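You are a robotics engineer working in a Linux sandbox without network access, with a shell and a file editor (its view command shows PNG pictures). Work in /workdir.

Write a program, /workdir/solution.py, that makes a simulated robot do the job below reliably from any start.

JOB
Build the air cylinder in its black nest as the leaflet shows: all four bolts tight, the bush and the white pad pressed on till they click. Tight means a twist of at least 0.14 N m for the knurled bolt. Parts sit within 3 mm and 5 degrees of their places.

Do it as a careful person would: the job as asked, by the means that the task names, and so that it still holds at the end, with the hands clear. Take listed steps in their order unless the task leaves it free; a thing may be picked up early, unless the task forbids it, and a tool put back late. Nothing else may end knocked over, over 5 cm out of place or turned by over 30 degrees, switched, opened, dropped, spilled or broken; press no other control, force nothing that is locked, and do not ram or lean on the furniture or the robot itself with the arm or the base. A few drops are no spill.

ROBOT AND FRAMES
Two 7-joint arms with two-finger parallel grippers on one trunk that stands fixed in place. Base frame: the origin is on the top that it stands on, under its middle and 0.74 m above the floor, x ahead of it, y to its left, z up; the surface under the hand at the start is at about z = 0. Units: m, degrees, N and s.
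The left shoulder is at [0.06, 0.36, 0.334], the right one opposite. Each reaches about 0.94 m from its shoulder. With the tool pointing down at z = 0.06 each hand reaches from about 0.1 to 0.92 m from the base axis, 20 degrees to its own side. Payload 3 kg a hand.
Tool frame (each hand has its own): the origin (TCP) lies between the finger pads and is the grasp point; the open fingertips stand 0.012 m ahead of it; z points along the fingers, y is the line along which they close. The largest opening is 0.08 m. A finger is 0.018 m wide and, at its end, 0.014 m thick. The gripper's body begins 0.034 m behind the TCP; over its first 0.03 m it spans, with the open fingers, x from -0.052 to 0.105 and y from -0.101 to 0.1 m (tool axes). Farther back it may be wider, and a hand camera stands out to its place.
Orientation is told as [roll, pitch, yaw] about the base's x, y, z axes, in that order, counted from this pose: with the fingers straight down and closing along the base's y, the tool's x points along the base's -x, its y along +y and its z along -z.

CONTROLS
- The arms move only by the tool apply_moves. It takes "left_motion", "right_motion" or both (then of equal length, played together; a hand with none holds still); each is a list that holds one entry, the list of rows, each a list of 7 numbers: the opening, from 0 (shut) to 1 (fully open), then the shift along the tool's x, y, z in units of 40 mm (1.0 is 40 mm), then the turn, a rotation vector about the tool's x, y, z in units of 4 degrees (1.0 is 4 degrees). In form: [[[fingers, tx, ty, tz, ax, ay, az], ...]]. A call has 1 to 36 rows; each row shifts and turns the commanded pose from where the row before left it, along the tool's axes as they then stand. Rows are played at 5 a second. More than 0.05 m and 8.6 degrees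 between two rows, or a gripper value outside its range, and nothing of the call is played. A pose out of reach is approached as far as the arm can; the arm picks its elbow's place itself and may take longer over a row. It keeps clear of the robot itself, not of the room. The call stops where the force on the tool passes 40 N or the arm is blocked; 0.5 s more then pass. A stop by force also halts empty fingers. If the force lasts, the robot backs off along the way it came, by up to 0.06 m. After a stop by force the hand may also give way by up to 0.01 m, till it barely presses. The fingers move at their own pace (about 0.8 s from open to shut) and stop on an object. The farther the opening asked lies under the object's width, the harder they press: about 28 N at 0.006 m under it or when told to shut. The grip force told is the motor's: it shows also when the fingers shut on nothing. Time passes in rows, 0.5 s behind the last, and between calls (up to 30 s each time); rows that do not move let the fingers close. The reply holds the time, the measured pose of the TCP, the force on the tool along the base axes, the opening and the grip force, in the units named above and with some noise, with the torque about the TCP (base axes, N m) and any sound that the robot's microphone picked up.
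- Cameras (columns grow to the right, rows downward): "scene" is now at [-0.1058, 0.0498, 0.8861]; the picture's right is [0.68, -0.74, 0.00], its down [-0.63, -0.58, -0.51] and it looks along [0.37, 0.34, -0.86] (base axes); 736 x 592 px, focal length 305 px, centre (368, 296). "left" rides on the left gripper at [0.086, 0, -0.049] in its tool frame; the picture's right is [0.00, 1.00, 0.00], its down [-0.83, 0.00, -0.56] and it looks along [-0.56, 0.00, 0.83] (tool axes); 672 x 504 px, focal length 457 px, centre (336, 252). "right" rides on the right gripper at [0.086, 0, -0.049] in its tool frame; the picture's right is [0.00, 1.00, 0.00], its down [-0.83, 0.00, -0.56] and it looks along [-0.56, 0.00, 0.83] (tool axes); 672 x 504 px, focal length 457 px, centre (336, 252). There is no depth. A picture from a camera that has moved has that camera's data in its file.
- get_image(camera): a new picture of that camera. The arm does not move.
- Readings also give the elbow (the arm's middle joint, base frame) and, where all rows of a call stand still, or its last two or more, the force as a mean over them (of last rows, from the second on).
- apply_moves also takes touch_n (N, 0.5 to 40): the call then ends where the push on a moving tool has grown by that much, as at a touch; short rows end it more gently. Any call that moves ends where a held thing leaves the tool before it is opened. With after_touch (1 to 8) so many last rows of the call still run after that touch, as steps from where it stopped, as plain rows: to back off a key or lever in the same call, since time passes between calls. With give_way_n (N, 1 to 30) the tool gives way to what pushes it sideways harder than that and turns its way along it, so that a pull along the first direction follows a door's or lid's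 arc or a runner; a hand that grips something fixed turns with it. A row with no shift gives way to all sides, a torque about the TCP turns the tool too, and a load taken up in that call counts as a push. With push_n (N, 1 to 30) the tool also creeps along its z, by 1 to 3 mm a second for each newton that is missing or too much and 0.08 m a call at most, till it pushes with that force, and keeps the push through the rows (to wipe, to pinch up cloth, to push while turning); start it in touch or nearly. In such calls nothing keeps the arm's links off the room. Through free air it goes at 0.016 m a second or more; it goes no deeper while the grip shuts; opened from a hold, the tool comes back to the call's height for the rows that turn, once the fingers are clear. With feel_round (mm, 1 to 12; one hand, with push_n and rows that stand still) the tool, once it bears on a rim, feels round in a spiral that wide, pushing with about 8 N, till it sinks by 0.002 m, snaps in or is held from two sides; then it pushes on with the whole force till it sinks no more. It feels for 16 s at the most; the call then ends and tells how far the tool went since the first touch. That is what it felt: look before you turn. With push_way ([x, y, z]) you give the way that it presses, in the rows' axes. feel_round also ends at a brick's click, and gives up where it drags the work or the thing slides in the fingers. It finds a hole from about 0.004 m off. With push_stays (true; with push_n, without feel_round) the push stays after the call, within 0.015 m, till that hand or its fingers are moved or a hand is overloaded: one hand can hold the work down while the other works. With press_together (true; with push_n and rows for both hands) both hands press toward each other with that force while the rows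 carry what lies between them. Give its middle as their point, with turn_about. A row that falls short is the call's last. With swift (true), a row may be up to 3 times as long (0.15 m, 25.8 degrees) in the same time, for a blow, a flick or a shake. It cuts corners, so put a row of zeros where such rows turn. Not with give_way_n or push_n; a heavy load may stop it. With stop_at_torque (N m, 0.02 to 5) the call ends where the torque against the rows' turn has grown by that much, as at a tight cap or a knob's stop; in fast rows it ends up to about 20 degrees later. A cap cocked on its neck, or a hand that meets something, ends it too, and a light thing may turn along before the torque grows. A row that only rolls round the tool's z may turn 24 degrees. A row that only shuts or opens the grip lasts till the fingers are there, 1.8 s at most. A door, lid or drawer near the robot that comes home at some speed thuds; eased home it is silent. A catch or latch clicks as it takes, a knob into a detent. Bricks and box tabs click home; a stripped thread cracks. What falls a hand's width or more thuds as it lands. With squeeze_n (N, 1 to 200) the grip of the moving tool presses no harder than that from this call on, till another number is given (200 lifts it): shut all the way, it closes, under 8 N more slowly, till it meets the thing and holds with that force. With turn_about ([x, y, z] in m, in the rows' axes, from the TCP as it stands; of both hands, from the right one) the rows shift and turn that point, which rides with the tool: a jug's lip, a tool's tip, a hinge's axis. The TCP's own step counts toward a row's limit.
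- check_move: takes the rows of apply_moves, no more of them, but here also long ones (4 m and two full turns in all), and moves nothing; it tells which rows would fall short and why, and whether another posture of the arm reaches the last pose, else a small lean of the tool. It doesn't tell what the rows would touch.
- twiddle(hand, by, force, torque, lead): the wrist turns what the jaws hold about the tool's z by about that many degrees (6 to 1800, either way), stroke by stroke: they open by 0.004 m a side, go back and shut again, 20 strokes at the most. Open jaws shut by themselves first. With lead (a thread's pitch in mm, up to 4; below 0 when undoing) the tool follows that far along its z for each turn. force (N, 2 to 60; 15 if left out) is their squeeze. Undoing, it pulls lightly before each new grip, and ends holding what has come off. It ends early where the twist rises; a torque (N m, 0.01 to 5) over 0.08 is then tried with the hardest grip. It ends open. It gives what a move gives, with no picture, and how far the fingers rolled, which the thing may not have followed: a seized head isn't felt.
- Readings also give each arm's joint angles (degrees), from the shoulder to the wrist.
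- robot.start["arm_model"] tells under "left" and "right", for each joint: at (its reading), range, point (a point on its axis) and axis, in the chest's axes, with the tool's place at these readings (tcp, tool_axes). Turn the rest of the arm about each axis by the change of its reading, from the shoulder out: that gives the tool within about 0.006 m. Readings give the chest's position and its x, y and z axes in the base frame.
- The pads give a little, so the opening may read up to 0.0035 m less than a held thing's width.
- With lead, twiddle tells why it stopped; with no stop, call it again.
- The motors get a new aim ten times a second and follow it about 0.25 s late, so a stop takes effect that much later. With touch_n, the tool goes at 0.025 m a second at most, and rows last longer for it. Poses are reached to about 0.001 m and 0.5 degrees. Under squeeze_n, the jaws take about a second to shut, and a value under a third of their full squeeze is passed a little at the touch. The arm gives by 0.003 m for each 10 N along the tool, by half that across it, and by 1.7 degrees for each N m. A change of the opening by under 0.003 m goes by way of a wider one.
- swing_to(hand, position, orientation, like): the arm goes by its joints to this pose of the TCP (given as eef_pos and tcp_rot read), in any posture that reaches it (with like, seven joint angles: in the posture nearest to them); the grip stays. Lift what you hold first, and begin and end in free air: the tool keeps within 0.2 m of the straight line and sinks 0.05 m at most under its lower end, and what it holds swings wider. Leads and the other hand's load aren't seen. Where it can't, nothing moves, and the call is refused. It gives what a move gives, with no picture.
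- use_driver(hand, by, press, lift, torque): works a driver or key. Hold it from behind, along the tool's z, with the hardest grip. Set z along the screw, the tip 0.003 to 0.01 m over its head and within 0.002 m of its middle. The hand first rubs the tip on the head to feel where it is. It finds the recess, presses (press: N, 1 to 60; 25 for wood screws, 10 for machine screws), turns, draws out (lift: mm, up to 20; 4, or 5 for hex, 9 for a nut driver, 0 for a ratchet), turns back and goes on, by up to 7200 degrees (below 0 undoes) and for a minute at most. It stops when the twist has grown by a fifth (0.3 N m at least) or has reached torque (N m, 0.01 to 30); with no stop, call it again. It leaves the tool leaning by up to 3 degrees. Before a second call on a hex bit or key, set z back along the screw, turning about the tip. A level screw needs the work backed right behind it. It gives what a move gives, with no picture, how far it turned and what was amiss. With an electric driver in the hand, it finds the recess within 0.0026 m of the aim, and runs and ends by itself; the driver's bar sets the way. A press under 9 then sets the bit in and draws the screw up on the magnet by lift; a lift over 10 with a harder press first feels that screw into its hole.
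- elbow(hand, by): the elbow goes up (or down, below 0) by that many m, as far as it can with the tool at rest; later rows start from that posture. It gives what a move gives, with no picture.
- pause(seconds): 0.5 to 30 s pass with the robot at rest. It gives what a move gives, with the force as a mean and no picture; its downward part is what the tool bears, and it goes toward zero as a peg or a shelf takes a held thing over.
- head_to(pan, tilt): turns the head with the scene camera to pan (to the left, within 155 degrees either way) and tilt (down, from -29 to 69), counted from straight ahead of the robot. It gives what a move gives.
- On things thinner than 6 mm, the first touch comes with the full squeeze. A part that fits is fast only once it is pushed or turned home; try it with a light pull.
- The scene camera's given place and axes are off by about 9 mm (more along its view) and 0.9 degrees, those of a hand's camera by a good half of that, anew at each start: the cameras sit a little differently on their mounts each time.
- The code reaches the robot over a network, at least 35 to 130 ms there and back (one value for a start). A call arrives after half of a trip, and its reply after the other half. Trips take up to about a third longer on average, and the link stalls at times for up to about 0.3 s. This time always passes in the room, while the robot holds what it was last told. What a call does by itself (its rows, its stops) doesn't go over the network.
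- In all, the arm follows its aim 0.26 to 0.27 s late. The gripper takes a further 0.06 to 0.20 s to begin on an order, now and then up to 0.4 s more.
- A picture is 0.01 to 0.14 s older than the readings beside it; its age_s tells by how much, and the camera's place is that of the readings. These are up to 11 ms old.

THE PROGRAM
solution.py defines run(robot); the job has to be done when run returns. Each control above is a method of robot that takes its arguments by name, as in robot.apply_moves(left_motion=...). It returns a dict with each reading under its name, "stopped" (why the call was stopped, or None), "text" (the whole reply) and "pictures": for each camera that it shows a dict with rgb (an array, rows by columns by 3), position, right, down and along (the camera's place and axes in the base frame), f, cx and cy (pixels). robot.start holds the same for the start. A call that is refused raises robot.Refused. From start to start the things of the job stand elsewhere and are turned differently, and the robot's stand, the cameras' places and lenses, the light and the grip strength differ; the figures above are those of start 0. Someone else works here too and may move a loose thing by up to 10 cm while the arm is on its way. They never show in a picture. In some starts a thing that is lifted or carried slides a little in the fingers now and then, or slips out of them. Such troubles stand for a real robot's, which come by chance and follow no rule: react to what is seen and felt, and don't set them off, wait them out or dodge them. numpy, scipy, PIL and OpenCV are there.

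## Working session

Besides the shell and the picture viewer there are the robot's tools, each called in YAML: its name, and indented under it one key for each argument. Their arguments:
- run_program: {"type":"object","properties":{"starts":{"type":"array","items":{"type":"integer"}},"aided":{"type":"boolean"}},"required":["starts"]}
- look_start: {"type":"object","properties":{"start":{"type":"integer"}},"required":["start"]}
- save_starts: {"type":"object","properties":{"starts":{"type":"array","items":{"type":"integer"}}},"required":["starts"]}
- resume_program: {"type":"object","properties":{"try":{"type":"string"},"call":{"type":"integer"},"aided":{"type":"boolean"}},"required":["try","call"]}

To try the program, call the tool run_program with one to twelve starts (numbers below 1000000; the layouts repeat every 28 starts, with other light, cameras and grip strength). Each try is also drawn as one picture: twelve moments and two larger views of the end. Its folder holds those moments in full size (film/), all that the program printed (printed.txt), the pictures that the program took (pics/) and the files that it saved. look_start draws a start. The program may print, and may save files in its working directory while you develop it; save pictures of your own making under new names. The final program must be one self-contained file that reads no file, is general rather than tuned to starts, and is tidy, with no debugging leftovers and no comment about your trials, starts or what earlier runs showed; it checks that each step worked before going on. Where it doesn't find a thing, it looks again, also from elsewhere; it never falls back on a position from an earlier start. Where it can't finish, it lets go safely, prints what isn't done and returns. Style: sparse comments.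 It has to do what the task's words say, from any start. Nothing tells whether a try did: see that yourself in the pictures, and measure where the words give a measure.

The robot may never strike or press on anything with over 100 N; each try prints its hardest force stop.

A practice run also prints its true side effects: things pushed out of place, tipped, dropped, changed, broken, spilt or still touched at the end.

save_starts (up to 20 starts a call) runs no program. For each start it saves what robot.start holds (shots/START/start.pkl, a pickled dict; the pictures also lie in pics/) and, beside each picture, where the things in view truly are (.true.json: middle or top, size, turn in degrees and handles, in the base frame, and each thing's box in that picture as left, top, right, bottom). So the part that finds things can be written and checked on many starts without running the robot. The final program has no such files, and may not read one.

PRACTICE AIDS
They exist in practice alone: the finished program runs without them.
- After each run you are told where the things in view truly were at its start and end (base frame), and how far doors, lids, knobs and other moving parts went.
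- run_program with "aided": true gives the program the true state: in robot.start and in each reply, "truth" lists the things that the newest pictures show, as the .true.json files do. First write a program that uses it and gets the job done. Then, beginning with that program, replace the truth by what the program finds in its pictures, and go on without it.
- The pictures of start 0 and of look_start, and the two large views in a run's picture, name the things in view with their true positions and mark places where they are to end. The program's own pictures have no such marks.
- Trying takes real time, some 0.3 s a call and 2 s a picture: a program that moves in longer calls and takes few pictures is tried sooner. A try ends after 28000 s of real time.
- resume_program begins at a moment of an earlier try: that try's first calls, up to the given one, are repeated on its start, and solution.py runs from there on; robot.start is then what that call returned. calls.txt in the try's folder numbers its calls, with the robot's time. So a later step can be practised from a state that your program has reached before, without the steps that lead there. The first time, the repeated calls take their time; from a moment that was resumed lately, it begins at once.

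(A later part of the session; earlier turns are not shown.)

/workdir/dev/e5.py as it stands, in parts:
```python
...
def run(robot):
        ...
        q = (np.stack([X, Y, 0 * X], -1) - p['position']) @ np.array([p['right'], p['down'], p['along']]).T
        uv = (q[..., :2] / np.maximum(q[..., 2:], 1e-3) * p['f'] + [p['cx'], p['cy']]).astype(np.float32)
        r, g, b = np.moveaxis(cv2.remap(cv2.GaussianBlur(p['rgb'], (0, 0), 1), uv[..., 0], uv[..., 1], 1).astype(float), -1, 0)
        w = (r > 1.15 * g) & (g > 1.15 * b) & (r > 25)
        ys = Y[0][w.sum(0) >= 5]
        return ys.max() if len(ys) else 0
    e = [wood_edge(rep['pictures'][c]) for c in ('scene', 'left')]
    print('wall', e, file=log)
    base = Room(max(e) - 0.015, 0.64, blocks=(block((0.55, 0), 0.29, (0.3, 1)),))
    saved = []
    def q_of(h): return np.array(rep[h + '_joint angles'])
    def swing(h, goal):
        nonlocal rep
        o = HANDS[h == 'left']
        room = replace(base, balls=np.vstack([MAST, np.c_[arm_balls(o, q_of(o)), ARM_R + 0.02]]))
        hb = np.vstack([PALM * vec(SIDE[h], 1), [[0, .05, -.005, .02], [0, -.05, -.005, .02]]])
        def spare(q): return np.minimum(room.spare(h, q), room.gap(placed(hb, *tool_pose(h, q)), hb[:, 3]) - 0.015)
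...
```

run_program:
  starts: [113,114,115,116,117,118,119,120,121,122,123,124]
  aided: true

```text
start 113: the program ran to its end; ended at 66 s after 61 calls; force stops 0; side effects: none; picture: runs/014_start113/film.png
truly, at the start (base frame, m): rear head middle [0.236, 0.728, 0.012], turned -114.0 degrees; cushion ring middle [0.21, 0.54, 0.005], turned -4.0 degrees; cylinder barrel middle [0.253, 0.377, 0.035], turned 100.0 degrees; piston middle [0.409, 0.472, 0.056], turned 145.0 degrees; magnet ring middle [0.158, 0.578, 0.005], turned -30.0 degrees; return spring middle [0.467, 0.5, 0.02], turned 68.0 degrees; front head middle [0.339, 0.606, 0.011], turned -167.0 degrees; wiper ring middle [0.11, 0.504, 0.005], turned 156.0 degrees; guide bush middle [0.48, 0.188, 0.011], turned -4.0 degrees; clamp pad middle [0.312, 0.35, 0.011], turned 23.0 degrees; knurled bolt middle [0.366, 0.352, 0.067], turned 99.0 degrees; knurled bolt middle [0.373, 0.306, 0.067], turned 99.0 degrees; knurled bolt middle [0.381, 0.262, 0.067], turned 99.0 degrees; knurled bolt middle [0.389, 0.217, 0.067], turned 99.0 degrees; spark guard middle [0.36, 0.093, 0.029], turned -86.0 degrees; end stop middle [0.3, 0.075, 0.018], turned 90.0 degrees
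truly, at the end (base frame, m): rear head middle [0.236, 0.728, 0.012], turned -114.0 degrees; cushion ring middle [0.21, 0.54, 0.005], turned -4.0 degrees; cylinder barrel middle [0.253, 0.377, 0.035], turned 100.0 degrees; piston middle [0.409, 0.472, 0.056], turned 145.0 degrees; magnet ring middle [0.158, 0.578, 0.005], turned -30.0 degrees; return spring middle [0.467, 0.5, 0.02], turned 68.0 degrees; front head middle [0.339, 0.606, 0.011], turned -167.0 degrees; wiper ring middle [0.11, 0.504, 0.005], turned 156.0 degrees; guide bush middle [0.48, 0.188, 0.011], turned -4.0 degrees; clamp pad middle [0.312, 0.35, 0.011], turned 23.0 degrees; knurled bolt middle [0.366, 0.352, 0.067], turned 99.0 degrees; knurled bolt middle [0.373, 0.306, 0.067], turned 99.0 degrees; knurled bolt middle [0.381, 0.262, 0.067], turned 99.0 degrees; knurled bolt middle [0.389, 0.217, 0.067], turned 99.0 degrees; spark guard middle [0.36, 0.093, 0.029], turned -86.0 degrees; end stop middle [0.3, 0.075, 0.018], turned 90.0 degrees

start 114: the program ran to its end; ended at 70 s after 61 calls; force stops 0; side effects: none; picture: runs/014_start114/film.png
truly, at the start (base frame, m): rear head middle [0.195, 0.287, 0.012], turned 168.0 degrees; cushion ring middle [0.296, 0.318, 0.005], turned 153.0 degrees; cylinder barrel middle [0.415, 0.682, 0.035], turned 105.0 degrees; return spring middle [0.456, 0.5, 0.02], turned 10.0 degrees; wiper ring middle [0.264, 0.22, 0.005], turned -3.0 degrees; guide bush middle [0.421, 0.403, 0.011], turned -36.0 degrees; clamp pad middle [0.339, 0.568, 0.011], turned 46.0 degrees; knurled bolt middle [0.391, 0.34, 0.067], turned 114.0 degrees; knurled bolt middle [0.41, 0.298, 0.067], turned 114.0 degrees; knurled bolt middle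 [0.428, 0.257, 0.067], turned 114.0 degrees; knurled bolt middle [0.448, 0.216, 0.067], turned 114.0 degrees; leaflet middle [0.598, 0.493, 0.133], turned -90.0 degrees; bolt block middle [0.419, 0.278, 0.028], turned -66.0 degrees; spark guard middle [0.36, 0.093, 0.029], turned -86.0 degrees; end stop middle [0.3, 0.075, 0.018], turned 90.0 degrees; leaflet middle [0.584, -0.21, 0.133], turned -90.0 degrees
truly, at the end (base frame, m): rear head middle [0.195, 0.287, 0.012], turned 168.0 degrees; cushion ring middle [0.296, 0.318, 0.005], turned 153.0 degrees; cylinder barrel middle [0.415, 0.682, 0.035], turned 105.0 degrees; piston middle [0.251, 0.676, 0.056], turned -22.0 degrees; magnet ring middle [0.207, 0.608, 0.005], turned -12.0 degrees; return spring middle [0.456, 0.5, 0.02], turned 10.0 degrees; front head middle [0.173, 0.526, 0.011], turned -147.0 degrees; wiper ring middle [0.264, 0.22, 0.005], turned -3.0 degrees; guide bush middle [0.421, 0.403, 0.011], turned -36.0 degrees; clamp pad middle [0.339, 0.568, 0.011], turned 46.0 degrees; knurled bolt middle [0.391, 0.34, 0.067], turned 114.0 degrees; knurled bolt middle [0.41, 0.298, 0.067], turned 114.0 degrees; knurled bolt middle [0.428, 0.257, 0.067], turned 114.0 degrees; knurled bolt middle [0.448, 0.216, 0.067], turned 114.0 degrees; spark guard middle [0.36, 0.093, 0.029], turned -86.0 degrees; end stop middle [0.3, 0.075, 0.018], turned 90.0 degrees

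start 115: the program ran to its end; ended at 65 s after 59 calls; force stops 0; side effects: none; picture: runs/014_start115/film.png
truly, at the start (base frame, m): rear head middle [0.382, 0.493, 0.012], turned 140.0 degrees; cushion ring middle [0.425, 0.604, 0.005], turned 62.0 degrees; magnet ring middle [0.49, 0.607, 0.005], turned -172.0 degrees; return spring middle [0.284, 0.529, 0.02], turned 138.0 degrees; front head middle [0.251, 0.249, 0.011], turned -73.0 degrees; wiper ring middle [0.161, 0.229, 0.005], turned -22.0 degrees; guide bush middle [0.085, 0.228, 0.011], turned -25.0 degrees; clamp pad middle [0.277, 0.139, 0.011], turned -75.0 degrees; knurled bolt middle [0.397, 0.202, 0.067], turned 77.0 degrees; knurled bolt middle [0.386, 0.157, 0.067], turned 77.0 degrees; knurled bolt middle [0.376, 0.113, 0.067], turned 77.0 degrees; knurled bolt middle [0.366, 0.069, 0.067], turned 77.0 degrees; leaflet middle [0.574, 0.347, 0.133], turned -89.0 degrees; bolt block middle [0.381, 0.135, 0.028], turned -103.0 degrees; spark guard middle [0.36, -0.007, 0.029], turned -86.0 degrees; end stop middle [0.3, -0.025, 0.018], turned 90.0 degrees
truly, at the end (base frame, m): rear head middle [0.382, 0.493, 0.012], turned 140.0 degrees; cushion ring middle [0.425, 0.604, 0.005], turned 62.0 degrees; cylinder barrel middle [0.225, 0.644, 0.035], turned 165.0 degrees; piston middle [0.194, 0.519, 0.056], turned -24.0 degrees; magnet ring middle [0.49, 0.607, 0.005], turned -172.0 degrees; return spring middle [0.284, 0.529, 0.02], turned 138.0 degrees; front head middle [0.251, 0.249, 0.011], turned -73.0 degrees; wiper ring middle [0.161, 0.229, 0.005], turned -22.0 degrees; guide bush middle [0.085, 0.228, 0.011], turned -25.0 degrees; clamp pad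 middle [0.277, 0.139, 0.011], turned -75.0 degrees; knurled bolt middle [0.397, 0.202, 0.067], turned 77.0 degrees; knurled bolt middle [0.386, 0.157, 0.067], turned 77.0 degrees; knurled bolt middle [0.376, 0.113, 0.067], turned 77.0 degrees; knurled bolt middle [0.366, 0.069, 0.067], turned 77.0 degrees; bolt block middle [0.381, 0.135, 0.028], turned -103.0 degrees; spark guard middle [0.36, -0.007, 0.029], turned -86.0 degrees

start 116: the program ran to its end; ended at 65 s after 59 calls; force stops 0; side effects: none; picture: runs/014_start116/film.png
truly, at the start (base frame, m): rear head middle [0.392, 0.646, 0.012], turned 113.0 degrees; cushion ring middle [0.235, 0.346, 0.005], turned 71.0 degrees; cylinder barrel middle [0.431, 0.336, 0.035], turned 38.0 degrees; piston middle [0.408, 0.441, 0.056], turned -30.0 degrees; return spring middle [0.204, 0.219, 0.02], turned -51.0 degrees; front head middle [0.315, 0.243, 0.011], turned -129.0 degrees; clamp pad middle [0.119, 0.175, 0.011], turned 44.0 degrees; knurled bolt middle [0.445, 0.235, 0.067], turned 86.0 degrees; knurled bolt middle [0.441, 0.189, 0.067], turned 86.0 degrees; knurled bolt middle [0.438, 0.144, 0.067], turned 86.0 degrees; knurled bolt middle [0.436, 0.099, 0.067], turned 86.0 degrees; bolt block middle [0.44, 0.166, 0.028], turned -94.0 degrees; spark guard middle [0.36, -0.007, 0.029], turned -86.0 degrees; end stop middle [0.3, -0.025, 0.018], turned 90.0 degrees; leaflet middle [0.59, 0.393, 0.133], turned -90.0 degrees; probe cradle middle [0.215, 0.024, 0.012], turned -87.0 degrees
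truly, at the end (base frame, m): rear head middle [0.392, 0.646, 0.012], turned 113.0 degrees; cushion ring middle [0.235, 0.346, 0.005], turned 71.0 degrees; cylinder barrel middle [0.431, 0.336, 0.035], turned 38.0 degrees; piston middle [0.408, 0.441, 0.056], turned -30.0 degrees; magnet ring middle [0.209, 0.544, 0.005], turned 169.0 degrees; return spring middle [0.204, 0.219, 0.02], turned -51.0 degrees; front head middle [0.315, 0.243, 0.011], turned -129.0 degrees; wiper ring middle [0.295, 0.137, 0.005], turned -65.0 degrees; guide bush middle [0.166, 0.424, 0.011], turned 30.0 degrees; clamp pad middle [0.119, 0.175, 0.011], turned 44.0 degrees; knurled bolt middle [0.445, 0.235, 0.067], turned 86.0 degrees; knurled bolt middle [0.441, 0.189, 0.067], turned 86.0 degrees; knurled bolt middle [0.438, 0.144, 0.067], turned 86.0 degrees; knurled bolt middle [0.436, 0.099, 0.067], turned 86.0 degrees; bolt block middle [0.44, 0.166, 0.028], turned -94.0 degrees; spark guard middle [0.36, -0.007, 0.029], turned -86.0 degrees

start 117: the program ran to its end; ended at 67 s after 59 calls; force stops 0; side effects: none; picture: runs/014_start117/film.png
truly, at the start (base frame, m): rear head middle [0.213, 0.297, 0.012], turned 171.0 degrees; cushion ring middle [0.464, 0.298, 0.005], turned 178.0 degrees; cylinder barrel middle [0.397, 0.295, 0.035], turned 10.0 degrees; piston middle [0.333, 0.148, 0.056], turned 102.0 degrees; magnet ring middle [0.363, 0.412, 0.005], turned 71.0 degrees; return spring middle [0.416, 0.441, 0.02], turned 74.0 degrees; front head middle [0.215, 0.146, 0.011], turned 51.0 degrees; wiper ring middle [0.175, 0.072, 0.005], turned -85.0 degrees; guide bush middle [0.303, 0.43, 0.011], turned 33.0 degrees; clamp pad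 middle [0.308, 0.097, 0.011], turned 127.0 degrees; knurled bolt middle [0.459, 0.171, 0.067], turned 73.0 degrees; knurled bolt middle [0.445, 0.127, 0.067], turned 73.0 degrees; knurled bolt middle [0.432, 0.084, 0.067], turned 73.0 degrees; knurled bolt middle [0.42, 0.041, 0.067], turned 73.0 degrees; bolt block middle [0.438, 0.106, 0.028], turned -107.0 degrees; spark guard middle [0.36, -0.107, 0.029], turned -86.0 degrees
truly, at the end (base frame, m): rear head middle [0.213, 0.297, 0.012], turned 171.0 degrees; cushion ring middle [0.464, 0.298, 0.005], turned 178.0 degrees; cylinder barrel middle [0.397, 0.295, 0.035], turned 10.0 degrees; piston middle [0.333, 0.148, 0.056], turned 102.0 degrees; magnet ring middle [0.363, 0.412, 0.005], turned 71.0 degrees; return spring middle [0.416, 0.441, 0.02], turned 74.0 degrees; front head middle [0.215, 0.146, 0.011], turned 51.0 degrees; wiper ring middle [0.175, 0.072, 0.005], turned -85.0 degrees; guide bush middle [0.303, 0.43, 0.011], turned 33.0 degrees; clamp pad middle [0.308, 0.097, 0.011], turned 127.0 degrees; knurled bolt middle [0.459, 0.171, 0.067], turned 73.0 degrees; knurled bolt middle [0.445, 0.127, 0.067], turned 73.0 degrees; knurled bolt middle [0.432, 0.084, 0.067], turned 73.0 degrees; knurled bolt middle [0.42, 0.041, 0.067], turned 73.0 degrees; bolt block middle [0.438, 0.106, 0.028], turned -107.0 degrees; leaflet middle [0.597, 0.297, 0.133], turned -90.0 degrees

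start 118: the program ran to its end; ended at 63 s after 59 calls; force stops 0; side effects: none; picture: runs/014_start118/film.png
truly, at the start (base frame, m): piston middle [0.436, 0.529, 0.056], turned -96.0 degrees; magnet ring middle [0.28, 0.644, 0.005], turned 125.0 degrees; front head middle [0.395, 0.281, 0.011], turned 120.0 degrees; wiper ring middle [0.339, 0.495, 0.005], turned -155.0 degrees; guide bush middle [0.156, 0.255, 0.011], turned 120.0 degrees; clamp pad middle [0.255, 0.293, 0.011], turned -124.0 degrees; knurled bolt middle [0.311, 0.237, 0.067], turned 52.0 degrees; knurled bolt middle [0.283, 0.201, 0.067], turned 52.0 degrees; knurled bolt middle [0.255, 0.165, 0.067], turned 52.0 degrees; knurled bolt middle [0.228, 0.129, 0.067], turned 52.0 degrees; leaflet middle [0.588, 0.397, 0.133], turned -91.0 degrees; spark guard middle [0.36, -0.007, 0.029], turned -86.0 degrees; end stop middle [0.3, -0.025, 0.018], turned 90.0 degrees; bolt block middle [0.269, 0.183, 0.028], turned -128.0 degrees
truly, at the end (base frame, m): rear head middle [0.235, 0.539, 0.012], turned -152.0 degrees; cushion ring middle [0.21, 0.462, 0.005], turned 82.0 degrees; cylinder barrel middle [0.199, 0.399, 0.035], turned -150.0 degrees; piston middle [0.436, 0.529, 0.056], turned -96.0 degrees; magnet ring middle [0.28, 0.644, 0.005], turned 125.0 degrees; return spring middle [0.254, 0.453, 0.02], turned 73.0 degrees; front head middle [0.395, 0.281, 0.011], turned 120.0 degrees; wiper ring middle [0.339, 0.495, 0.005], turned -155.0 degrees; guide bush middle [0.156, 0.255, 0.011], turned 120.0 degrees; clamp pad middle [0.255, 0.293, 0.011], turned -124.0 degrees; knurled bolt middle [0.311, 0.237, 0.067], turned 52.0 degrees; knurled bolt middle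 [0.283, 0.201, 0.067], turned 52.0 degrees; knurled bolt middle [0.255, 0.165, 0.067], turned 52.0 degrees; knurled bolt middle [0.228, 0.129, 0.067], turned 52.0 degrees; bolt block middle [0.269, 0.183, 0.028], turned -128.0 degrees; spark guard middle [0.36, -0.007, 0.029], turned -86.0 degrees

start 119: the program ran to its end; ended at 67 s after 62 calls; force stops 0; side effects: none; picture: runs/014_start119/film.png
truly, at the start (base frame, m): rear head middle [0.191, 0.613, 0.012], turned 150.0 degrees; cushion ring middle [0.449, 0.284, 0.005], turned 46.0 degrees; cylinder barrel middle [0.341, 0.606, 0.035], turned -154.0 degrees; piston middle [0.359, 0.703, 0.056], turned 95.0 degrees; magnet ring middle [0.098, 0.694, 0.005], turned 0.0 degrees; return spring middle [0.454, 0.414, 0.02], turned 85.0 degrees; front head middle [0.469, 0.152, 0.011], turned -73.0 degrees; wiper ring middle [0.193, 0.43, 0.005], turned -98.0 degrees; clamp pad middle [0.391, 0.435, 0.011], turned 171.0 degrees; knurled bolt middle [0.371, 0.368, 0.067], turned 96.0 degrees; knurled bolt middle [0.375, 0.323, 0.067], turned 96.0 degrees; knurled bolt middle [0.38, 0.278, 0.067], turned 96.0 degrees; knurled bolt middle [0.386, 0.233, 0.067], turned 96.0 degrees; spark guard middle [0.36, 0.093, 0.029], turned -86.0 degrees; end stop middle [0.3, 0.075, 0.018], turned 90.0 degrees; leaflet middle [0.584, -0.21, 0.133], turned -90.0 degrees
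truly, at the end (base frame, m): rear head middle [0.191, 0.613, 0.012], turned 150.0 degrees; cushion ring middle [0.449, 0.284, 0.005], turned 46.0 degrees; cylinder barrel middle [0.341, 0.606, 0.035], turned -154.0 degrees; piston middle [0.359, 0.703, 0.056], turned 95.0 degrees; magnet ring middle [0.098, 0.694, 0.005], turned 0.0 degrees; return spring middle [0.454, 0.414, 0.02], turned 85.0 degrees; front head middle [0.469, 0.152, 0.011], turned -73.0 degrees; wiper ring middle [0.193, 0.43, 0.005], turned -98.0 degrees; guide bush middle [0.283, 0.302, 0.011], turned 13.0 degrees; clamp pad middle [0.391, 0.435, 0.011], turned 171.0 degrees; knurled bolt middle [0.371, 0.368, 0.067], turned 96.0 degrees; knurled bolt middle [0.375, 0.323, 0.067], turned 96.0 degrees; knurled bolt middle [0.38, 0.278, 0.067], turned 96.0 degrees; knurled bolt middle [0.386, 0.233, 0.067], turned 96.0 degrees; spark guard middle [0.36, 0.093, 0.029], turned -86.0 degrees; end stop middle [0.3, 0.075, 0.018], turned 90.0 degrees

start 120: the program ran to its end; ended at 67 s after 63 calls; force stops 0; side effects: none; picture: runs/014_start120/film.png
truly, at the start (base frame, m): rear head middle [0.268, 0.312, 0.012], turned 72.0 degrees; cylinder barrel middle [0.356, 0.334, 0.035], turned 64.0 degrees; piston middle [0.388, 0.434, 0.056], turned 70.0 degrees; magnet ring middle [0.324, 0.478, 0.005], turned 142.0 degrees; return spring middle [0.186, 0.128, 0.02], turned -78.0 degrees; front head middle [0.095, 0.112, 0.011], turned -150.0 degrees; wiper ring middle [0.189, 0.194, 0.005], turned 72.0 degrees; guide bush middle [0.342, -0.067, 0.011], turned 174.0 degrees; clamp pad middle [0.422, 0.173, 0.011], turned 143.0 degrees; knurled bolt middle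 [0.399, 0.12, 0.067], turned 102.0 degrees; knurled bolt middle [0.408, 0.075, 0.067], turned 102.0 degrees; knurled bolt middle [0.418, 0.031, 0.067], turned 102.0 degrees; knurled bolt middle [0.429, -0.013, 0.067], turned 102.0 degrees; leaflet middle [0.574, 0.287, 0.133], turned -88.0 degrees; bolt block middle [0.413, 0.053, 0.028], turned -78.0 degrees; spark guard middle [0.36, -0.157, 0.029], turned -86.0 degrees
truly, at the end (base frame, m): rear head middle [0.268, 0.312, 0.012], turned 72.0 degrees; cushion ring middle [0.141, 0.498, 0.005], turned -134.0 degrees; cylinder barrel middle [0.356, 0.334, 0.035], turned 64.0 degrees; piston middle [0.388, 0.434, 0.056], turned 70.0 degrees; magnet ring middle [0.324, 0.478, 0.005], turned 142.0 degrees; return spring middle [0.186, 0.128, 0.02], turned -78.0 degrees; front head middle [0.095, 0.112, 0.011], turned -150.0 degrees; wiper ring middle [0.189, 0.194, 0.005], turned 72.0 degrees; guide bush middle [0.342, -0.067, 0.011], turned 174.0 degrees; clamp pad middle [0.422, 0.173, 0.011], turned 143.0 degrees; knurled bolt middle [0.399, 0.12, 0.067], turned 102.0 degrees; knurled bolt middle [0.408, 0.075, 0.067], turned 102.0 degrees; knurled bolt middle [0.418, 0.031, 0.067], turned 102.0 degrees; knurled bolt middle [0.429, -0.013, 0.067], turned 102.0 degrees; bolt block middle [0.413, 0.053, 0.028], turned -78.0 degrees; leaflet middle [0.574, 0.287, 0.133], turned -88.0 degrees

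start 121: the program ran to its end; ended at 63 s after 60 calls; force stops 0; side effects: none; picture: runs/014_start121/film.png
truly, at the start (base frame, m): rear head middle [0.289, 0.391, 0.012], turned -115.0 degrees; cushion ring middle [0.234, 0.228, 0.005], turned 32.0 degrees; cylinder barrel middle [0.279, 0.151, 0.035], turned 96.0 degrees; piston middle [0.428, 0.217, 0.056], turned -28.0 degrees; magnet ring middle [0.462, 0.293, 0.005], turned -173.0 degrees; front head middle [0.088, 0.222, 0.011], turned -13.0 degrees; wiper ring middle [0.441, 0.352, 0.005], turned -144.0 degrees; guide bush middle [0.161, 0.045, 0.011], turned 82.0 degrees; clamp pad middle [0.209, 0.103, 0.011], turned -103.0 degrees; knurled bolt middle [0.409, 0.156, 0.067], turned 86.0 degrees; knurled bolt middle [0.406, 0.111, 0.067], turned 86.0 degrees; knurled bolt middle [0.403, 0.066, 0.067], turned 86.0 degrees; knurled bolt middle [0.402, 0.02, 0.067], turned 86.0 degrees; leaflet middle [0.594, 0.305, 0.133], turned -90.0 degrees; bolt block middle [0.405, 0.088, 0.028], turned -94.0 degrees; spark guard middle [0.36, -0.107, 0.029], turned -86.0 degrees
truly, at the end (base frame, m): rear head middle [0.289, 0.391, 0.012], turned -115.0 degrees; cushion ring middle [0.234, 0.228, 0.005], turned 32.0 degrees; cylinder barrel middle [0.279, 0.151, 0.035], turned 96.0 degrees; piston middle [0.428, 0.217, 0.056], turned -28.0 degrees; magnet ring middle [0.462, 0.293, 0.005], turned -173.0 degrees; return spring middle [0.248, 0.533, 0.02], turned 26.0 degrees; front head middle [0.088, 0.222, 0.011], turned -13.0 degrees; wiper ring middle [0.441, 0.352, 0.005], turned -144.0 degrees; guide bush middle [0.161, 0.045, 0.011], turned 82.0 degrees; clamp pad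 middle [0.209, 0.103, 0.011], turned -103.0 degrees; knurled bolt middle [0.409, 0.156, 0.067], turned 86.0 degrees; knurled bolt middle [0.406, 0.111, 0.067], turned 86.0 degrees; knurled bolt middle [0.403, 0.066, 0.067], turned 86.0 degrees; knurled bolt middle [0.402, 0.02, 0.067], turned 86.0 degrees; bolt block middle [0.405, 0.088, 0.028], turned -94.0 degrees; leaflet middle [0.594, 0.305, 0.133], turned -90.0 degrees

start 122: the program ran to its end; ended at 63 s after 58 calls; force stops 0; side effects: none; picture: runs/014_start122/film.png
truly, at the start (base frame, m): rear head middle [0.197, 0.219, 0.012], turned 118.0 degrees; cylinder barrel middle [0.294, 0.435, 0.035], turned -91.0 degrees; piston middle [0.445, 0.258, 0.056], turned 46.0 degrees; return spring middle [0.392, 0.413, 0.02], turned -155.0 degrees; front head middle [0.308, 0.17, 0.011], turned 100.0 degrees; wiper ring middle [0.083, 0.08, 0.005], turned 38.0 degrees; guide bush middle [0.159, 0.099, 0.011], turned -163.0 degrees; clamp pad middle [0.24, 0.126, 0.011], turned -27.0 degrees; knurled bolt middle [0.409, 0.131, 0.067], turned 88.0 degrees; knurled bolt middle [0.407, 0.085, 0.067], turned 88.0 degrees; knurled bolt middle [0.406, 0.04, 0.067], turned 88.0 degrees; knurled bolt middle [0.405, -0.005, 0.067], turned 88.0 degrees; bolt block middle [0.407, 0.063, 0.028], turned -92.0 degrees; leaflet middle [0.594, 0.305, 0.133], turned -90.0 degrees; spark guard middle [0.36, -0.107, 0.029], turned -86.0 degrees
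truly, at the end (base frame, m): rear head middle [0.197, 0.219, 0.012], turned 118.0 degrees; cushion ring middle [0.125, 0.471, 0.005], turned -34.0 degrees; cylinder barrel middle [0.294, 0.435, 0.035], turned -91.0 degrees; piston middle [0.445, 0.258, 0.056], turned 46.0 degrees; magnet ring middle [0.265, 0.52, 0.005], turned -52.0 degrees; return spring middle [0.392, 0.413, 0.02], turned -155.0 degrees; front head middle [0.308, 0.17, 0.011], turned 100.0 degrees; wiper ring middle [0.083, 0.08, 0.005], turned 38.0 degrees; guide bush middle [0.159, 0.099, 0.011], turned -163.0 degrees; clamp pad middle [0.24, 0.126, 0.011], turned -27.0 degrees; knurled bolt middle [0.409, 0.131, 0.067], turned 88.0 degrees; knurled bolt middle [0.407, 0.085, 0.067], turned 88.0 degrees; knurled bolt middle [0.406, 0.04, 0.067], turned 88.0 degrees; knurled bolt middle [0.405, -0.005, 0.067], turned 88.0 degrees; bolt block middle [0.407, 0.063, 0.028], turned -92.0 degrees; leaflet middle [0.594, 0.305, 0.133], turned -90.0 degrees

start 123: the program ran to its end; ended at 12 s after 8 calls; force stops 1, the hardest at 40 N; side effects: none; picture: runs/014_start123/film.png
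truly, at the start (base frame, m): rear head middle [0.333, 0.558, 0.012], turned 102.0 degrees; magnet ring middle [0.347, 0.466, 0.005], turned -10.0 degrees; return spring middle [0.373, 0.265, 0.02], turned -52.0 degrees; front head middle [0.427, 0.487, 0.011], turned -101.0 degrees; wiper ring middle [0.164, 0.265, 0.005], turned -148.0 degrees; guide bush middle [0.432, 0.172, 0.011], turned -97.0 degrees; clamp pad middle [0.417, 0.09, 0.011], turned 15.0 degrees; knurled bolt middle [0.273, 0.229, 0.067], turned 86.0 degrees; knurled bolt middle [0.269, 0.184, 0.067], turned 86.0 degrees; knurled bolt middle [0.266, 0.139, 0.067], turned 86.0 degrees; knurled bolt middle [0.264, 0.093, 0.067], turned 86.0 degrees; leaflet middle [0.577, 0.38, 0.133], turned -90.0 degrees; spark guard middle [0.36, -0.007, 0.029], turned -86.0 degrees; leaflet middle [0.584, -0.31, 0.133], turned -90.0 degrees; end stop middle [0.3, -0.025, 0.018], turned 90.0 degrees; bolt block middle [0.268, 0.161, 0.028], turned -94.0 degrees
truly, at the end (base frame, m): rear head middle [0.333, 0.558, 0.012], turned 102.0 degrees; magnet ring middle [0.347, 0.466, 0.005], turned -10.0 degrees; return spring middle [0.373, 0.265, 0.02], turned -52.0 degrees; front head middle [0.427, 0.487, 0.011], turned -101.0 degrees; wiper ring middle [0.164, 0.265, 0.005], turned -148.0 degrees; guide bush middle [0.432, 0.172, 0.011], turned -97.0 degrees; clamp pad middle [0.417, 0.09, 0.011], turned 15.0 degrees; knurled bolt middle [0.273, 0.229, 0.067], turned 86.0 degrees; knurled bolt middle [0.269, 0.184, 0.067], turned 86.0 degrees; knurled bolt middle [0.266, 0.139, 0.067], turned 86.0 degrees; knurled bolt middle [0.264, 0.093, 0.067], turned 86.0 degrees; leaflet middle [0.577, 0.38,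 0.133], turned -90.0 degrees

start 124: the program ran to its end; ended at 62 s after 59 calls; force stops 0; side effects: none; picture: runs/014_start124/film.png
truly, at the start (base frame, m): rear head middle [0.263, 0.52, 0.012], turned 167.0 degrees; cylinder barrel middle [0.434, 0.371, 0.035], turned -13.0 degrees; piston middle [0.15, 0.21, 0.056], turned 122.0 degrees; magnet ring middle [0.227, 0.355, 0.005], turned 12.0 degrees; return spring middle [0.435, 0.53, 0.02], turned -118.0 degrees; front head middle [0.215, 0.017, 0.011], turned -132.0 degrees; wiper ring middle [0.451, 0.217, 0.005], turned -177.0 degrees; guide bush middle [0.36, 0.38, 0.011], turned 117.0 degrees; clamp pad middle [0.277, 0.172, 0.011], turned 59.0 degrees; knurled bolt middle [0.335, 0.147, 0.067], turned 110.0 degrees; knurled bolt middle [0.35, 0.104, 0.067], turned 110.0 degrees; knurled bolt middle [0.366, 0.061, 0.067], turned 110.0 degrees; knurled bolt middle [0.382, 0.019, 0.067], turned 110.0 degrees; bolt block middle [0.358, 0.083, 0.028], turned -70.0 degrees; spark guard middle [0.36, -0.107, 0.029], turned -86.0 degrees; leaflet middle [0.593, 0.318, 0.133], turned -91.0 degrees
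truly, at the end (base frame, m): rear head middle [0.263, 0.52, 0.012], turned 167.0 degrees; cushion ring middle [0.169, 0.376, 0.005], turned 73.0 degrees; cylinder barrel middle [0.434, 0.371, 0.035], turned -13.0 degrees; piston middle [0.15, 0.21, 0.056], turned 122.0 degrees; magnet ring middle [0.227, 0.355, 0.005], turned 12.0 degrees; return spring middle [0.435, 0.53, 0.02], turned -118.0 degrees; front head middle [0.215, 0.017, 0.011], turned -132.0 degrees; wiper ring middle [0.451, 0.217, 0.005], turned -177.0 degrees; guide bush middle [0.36, 0.38, 0.011], turned 117.0 degrees; clamp pad middle [0.277, 0.172, 0.011], turned 59.0 degrees; knurled bolt middle [0.335, 0.147, 0.067], turned 110.0 degrees; knurled bolt middle [0.35, 0.104, 0.067], turned 110.0 degrees; knurled bolt middle [0.366, 0.061, 0.067], turned 110.0 degrees; knurled bolt middle [0.382, 0.019, 0.067], turned 110.0 degrees; bolt block middle [0.358, 0.083, 0.028], turned -70.0 degrees; leaflet middle [0.593, 0.318, 0.133], turned -91.0 degrees
```

```bash
cd /workdir && cat runs/014_start123/log.txt; cut -c1-300 runs/014_start123/calls.txt | tail -4; tail -3 runs/014_start123/printed.txt; ls runs/014_start123/film
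```

```text
wall [np.float64(0.8000000000000004), np.float64(0.6880000000000003)]
right 1 2.7 [27.  2.  6. 96. -1. 78. 33.] [ 1.3  0.1 -1.2 -0.2  0.   0.3 -0.1] [ 0.4 -0.3  0.2] None
right 1 4.6 [22. -8.  5. 97. -1. 85. 27.] [ 3.5  0.2 -3.   0.  -0.6 -0.2  0.4] [ 0.6  0.7 -1. ] None
right 1 5.8 [ 16. -19.   3.  98.  -1.  91.  20.] [ 1.2 -0.1 -1.   0.2 -0.2 -0.2  0.2] [-0.   0.4 -0.6] None
right 1 7.1 [ 11. -29.   2.  98.  -1.  97.  13.] [-0.3  0.   0.3  0.1  0.1 -0.1  0.1] [ 0.1  1.  -0.6] None
right 1 8.2 [  5. -40.   1.  99.  -0. 104.   7.] [-0.2  0.2  0.1 -0.2  0.2  0.   0. ] [ 0.5  0.6 -0.1] None
right 1 10.1 [  0. -50.   0. 100.   0. 110.   0.] [ 0.1  0.2  0.1 -0.2 -0.2  0.   0.1] [0.6 0.  0.5] None
left 1 11.5 [-34. -19.  -2. 132. -20.  95. -33.] [ 3.5 -1.9  0.7 -1.2  6.3 -6.1  2.7] [ 53.5 -24.   14. ] stopped (left hand): the force on the tool passed its limit at 40 N (the readings are from after the stop); the commanded pose is now the measured one
5 7.1 s swing_to
6 8.2 s swing_to
7 10.1 s swing_to
8 11.5 s swing_to
00_0s.png
01_0s.png
02_6s.png
03_6s.png
04_6s.png
05_6s.png
06_11s.png
07_11s.png
08_11s.png
09_11s.png
10_12s.png
11_12s.png
```

View /workdir/runs/014_start123/film.png

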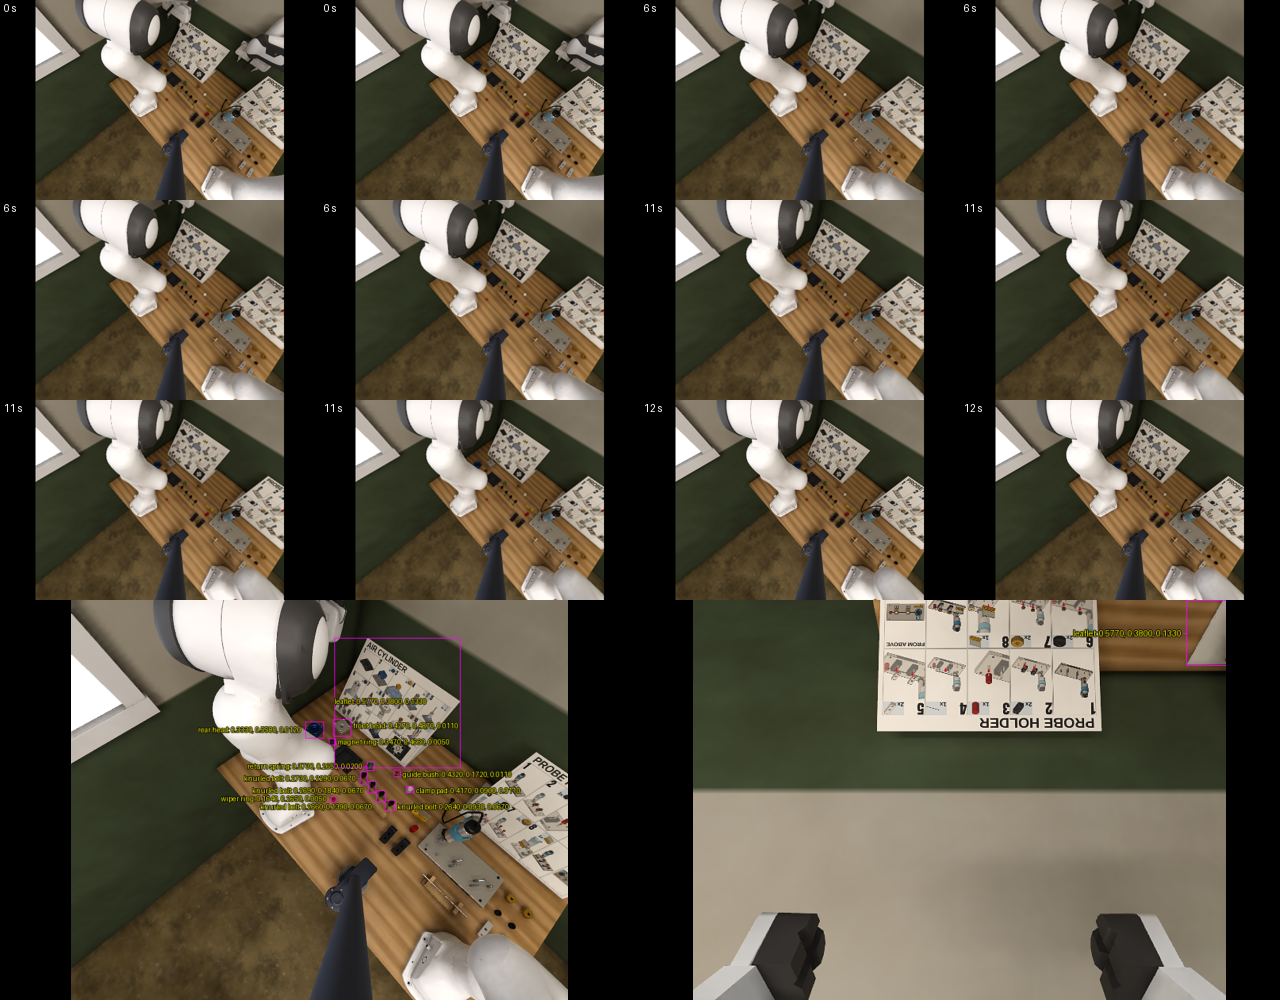

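```bash
cd /workdir && sed -i 's/base = Room(max(e) - 0.015/base = Room(tr["spark guard"]["middle"][1] + .7 - 0.015/' dev/e5.py && python -c "
import pickle
s=pickle.load(open('runs/014_start124/survey.pkl','rb'))[0]
print(s['truth'][0], s.keys())" && cat src/00* src/10* src/20* dev/e5.py > solution.py && grep -L "spark guard" shots/*/pics/000_scene.true.json
```

```text
{'name': 'rear head', 'centre': [0.263, 0.52, 0.012], 'size': [0.058, 0.073, 0.024], 'yaw': 167.0, 'tilt': 0, 'foot_top_z': [0.0, 0.024]} dict_keys(['stopped', 'text', 'clock', 'left_eef_pos', 'left_tcp_rot', 'left_force', 'left_ft_torque', 'left_width', 'left_finger_force', 'left_joint angles', 'left_elbow', 'right_eef_pos', 'right_tcp_rot', 'right_force', 'right_ft_torque', 'right_width', 'right_finger_force', 'right_joint angles', 'right_elbow', 'chest position', 'chest axes', 'head pan, tilt', 'truth', 'pictures', 'arm_model'])
shots/14/pics/000_scene.true.json
shots/19/pics/000_scene.true.json
shots/24/pics/000_scene.true.json
shots/25/pics/000_scene.true.json
shots/5/pics/000_scene.true.json
```

```bash
cd /workdir && sed -i 's/base = Room(tr\["spark guard"\]\["middle"\]\[1\] + .7 - 0.015/base = Room((tr["spark guard"]["centre"][1] + .7 if "spark guard" in tr else e[1]) - 0.015/' dev/e5.py && grep "base = Room" dev/e5.py && cat src/00* src/10* src/20* dev/e5.py > solution.py; head -qn1 runs/014*/log.txt
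```

```text
    base = Room((tr["spark guard"]["centre"][1] + .7 if "spark guard" in tr else e[1]) - 0.015, 0.64, blocks=(block((0.55, 0), 0.29, (0.3, 1)),))
wall [np.float64(0.8320000000000004), np.float64(0.7880000000000004)]
wall [np.float64(0.8080000000000004), np.float64(0.7320000000000003)]
wall [np.float64(0.6920000000000003), np.float64(0.6920000000000003)]
wall [np.float64(0.7680000000000003), np.float64(0.6920000000000003)]
wall [np.float64(0.6000000000000002), np.float64(0.6000000000000002)]
wall [np.float64(0.7000000000000003), np.float64(0.6960000000000003)]
wall [np.float64(0.7920000000000004), np.float64(0.7960000000000004)]
wall [np.float64(0.5400000000000001), np.float64(0.5400000000000001)]
wall [np.float64(0.5840000000000002), np.float64(0.5880000000000002)]
wall [np.float64(0.6080000000000002), np.float64(0.5920000000000002)]
wall [np.float64(0.8000000000000004), np.float64(0.6880000000000003)]
wall [np.float64(0.5720000000000002), np.float64(0.5880000000000002)]
```

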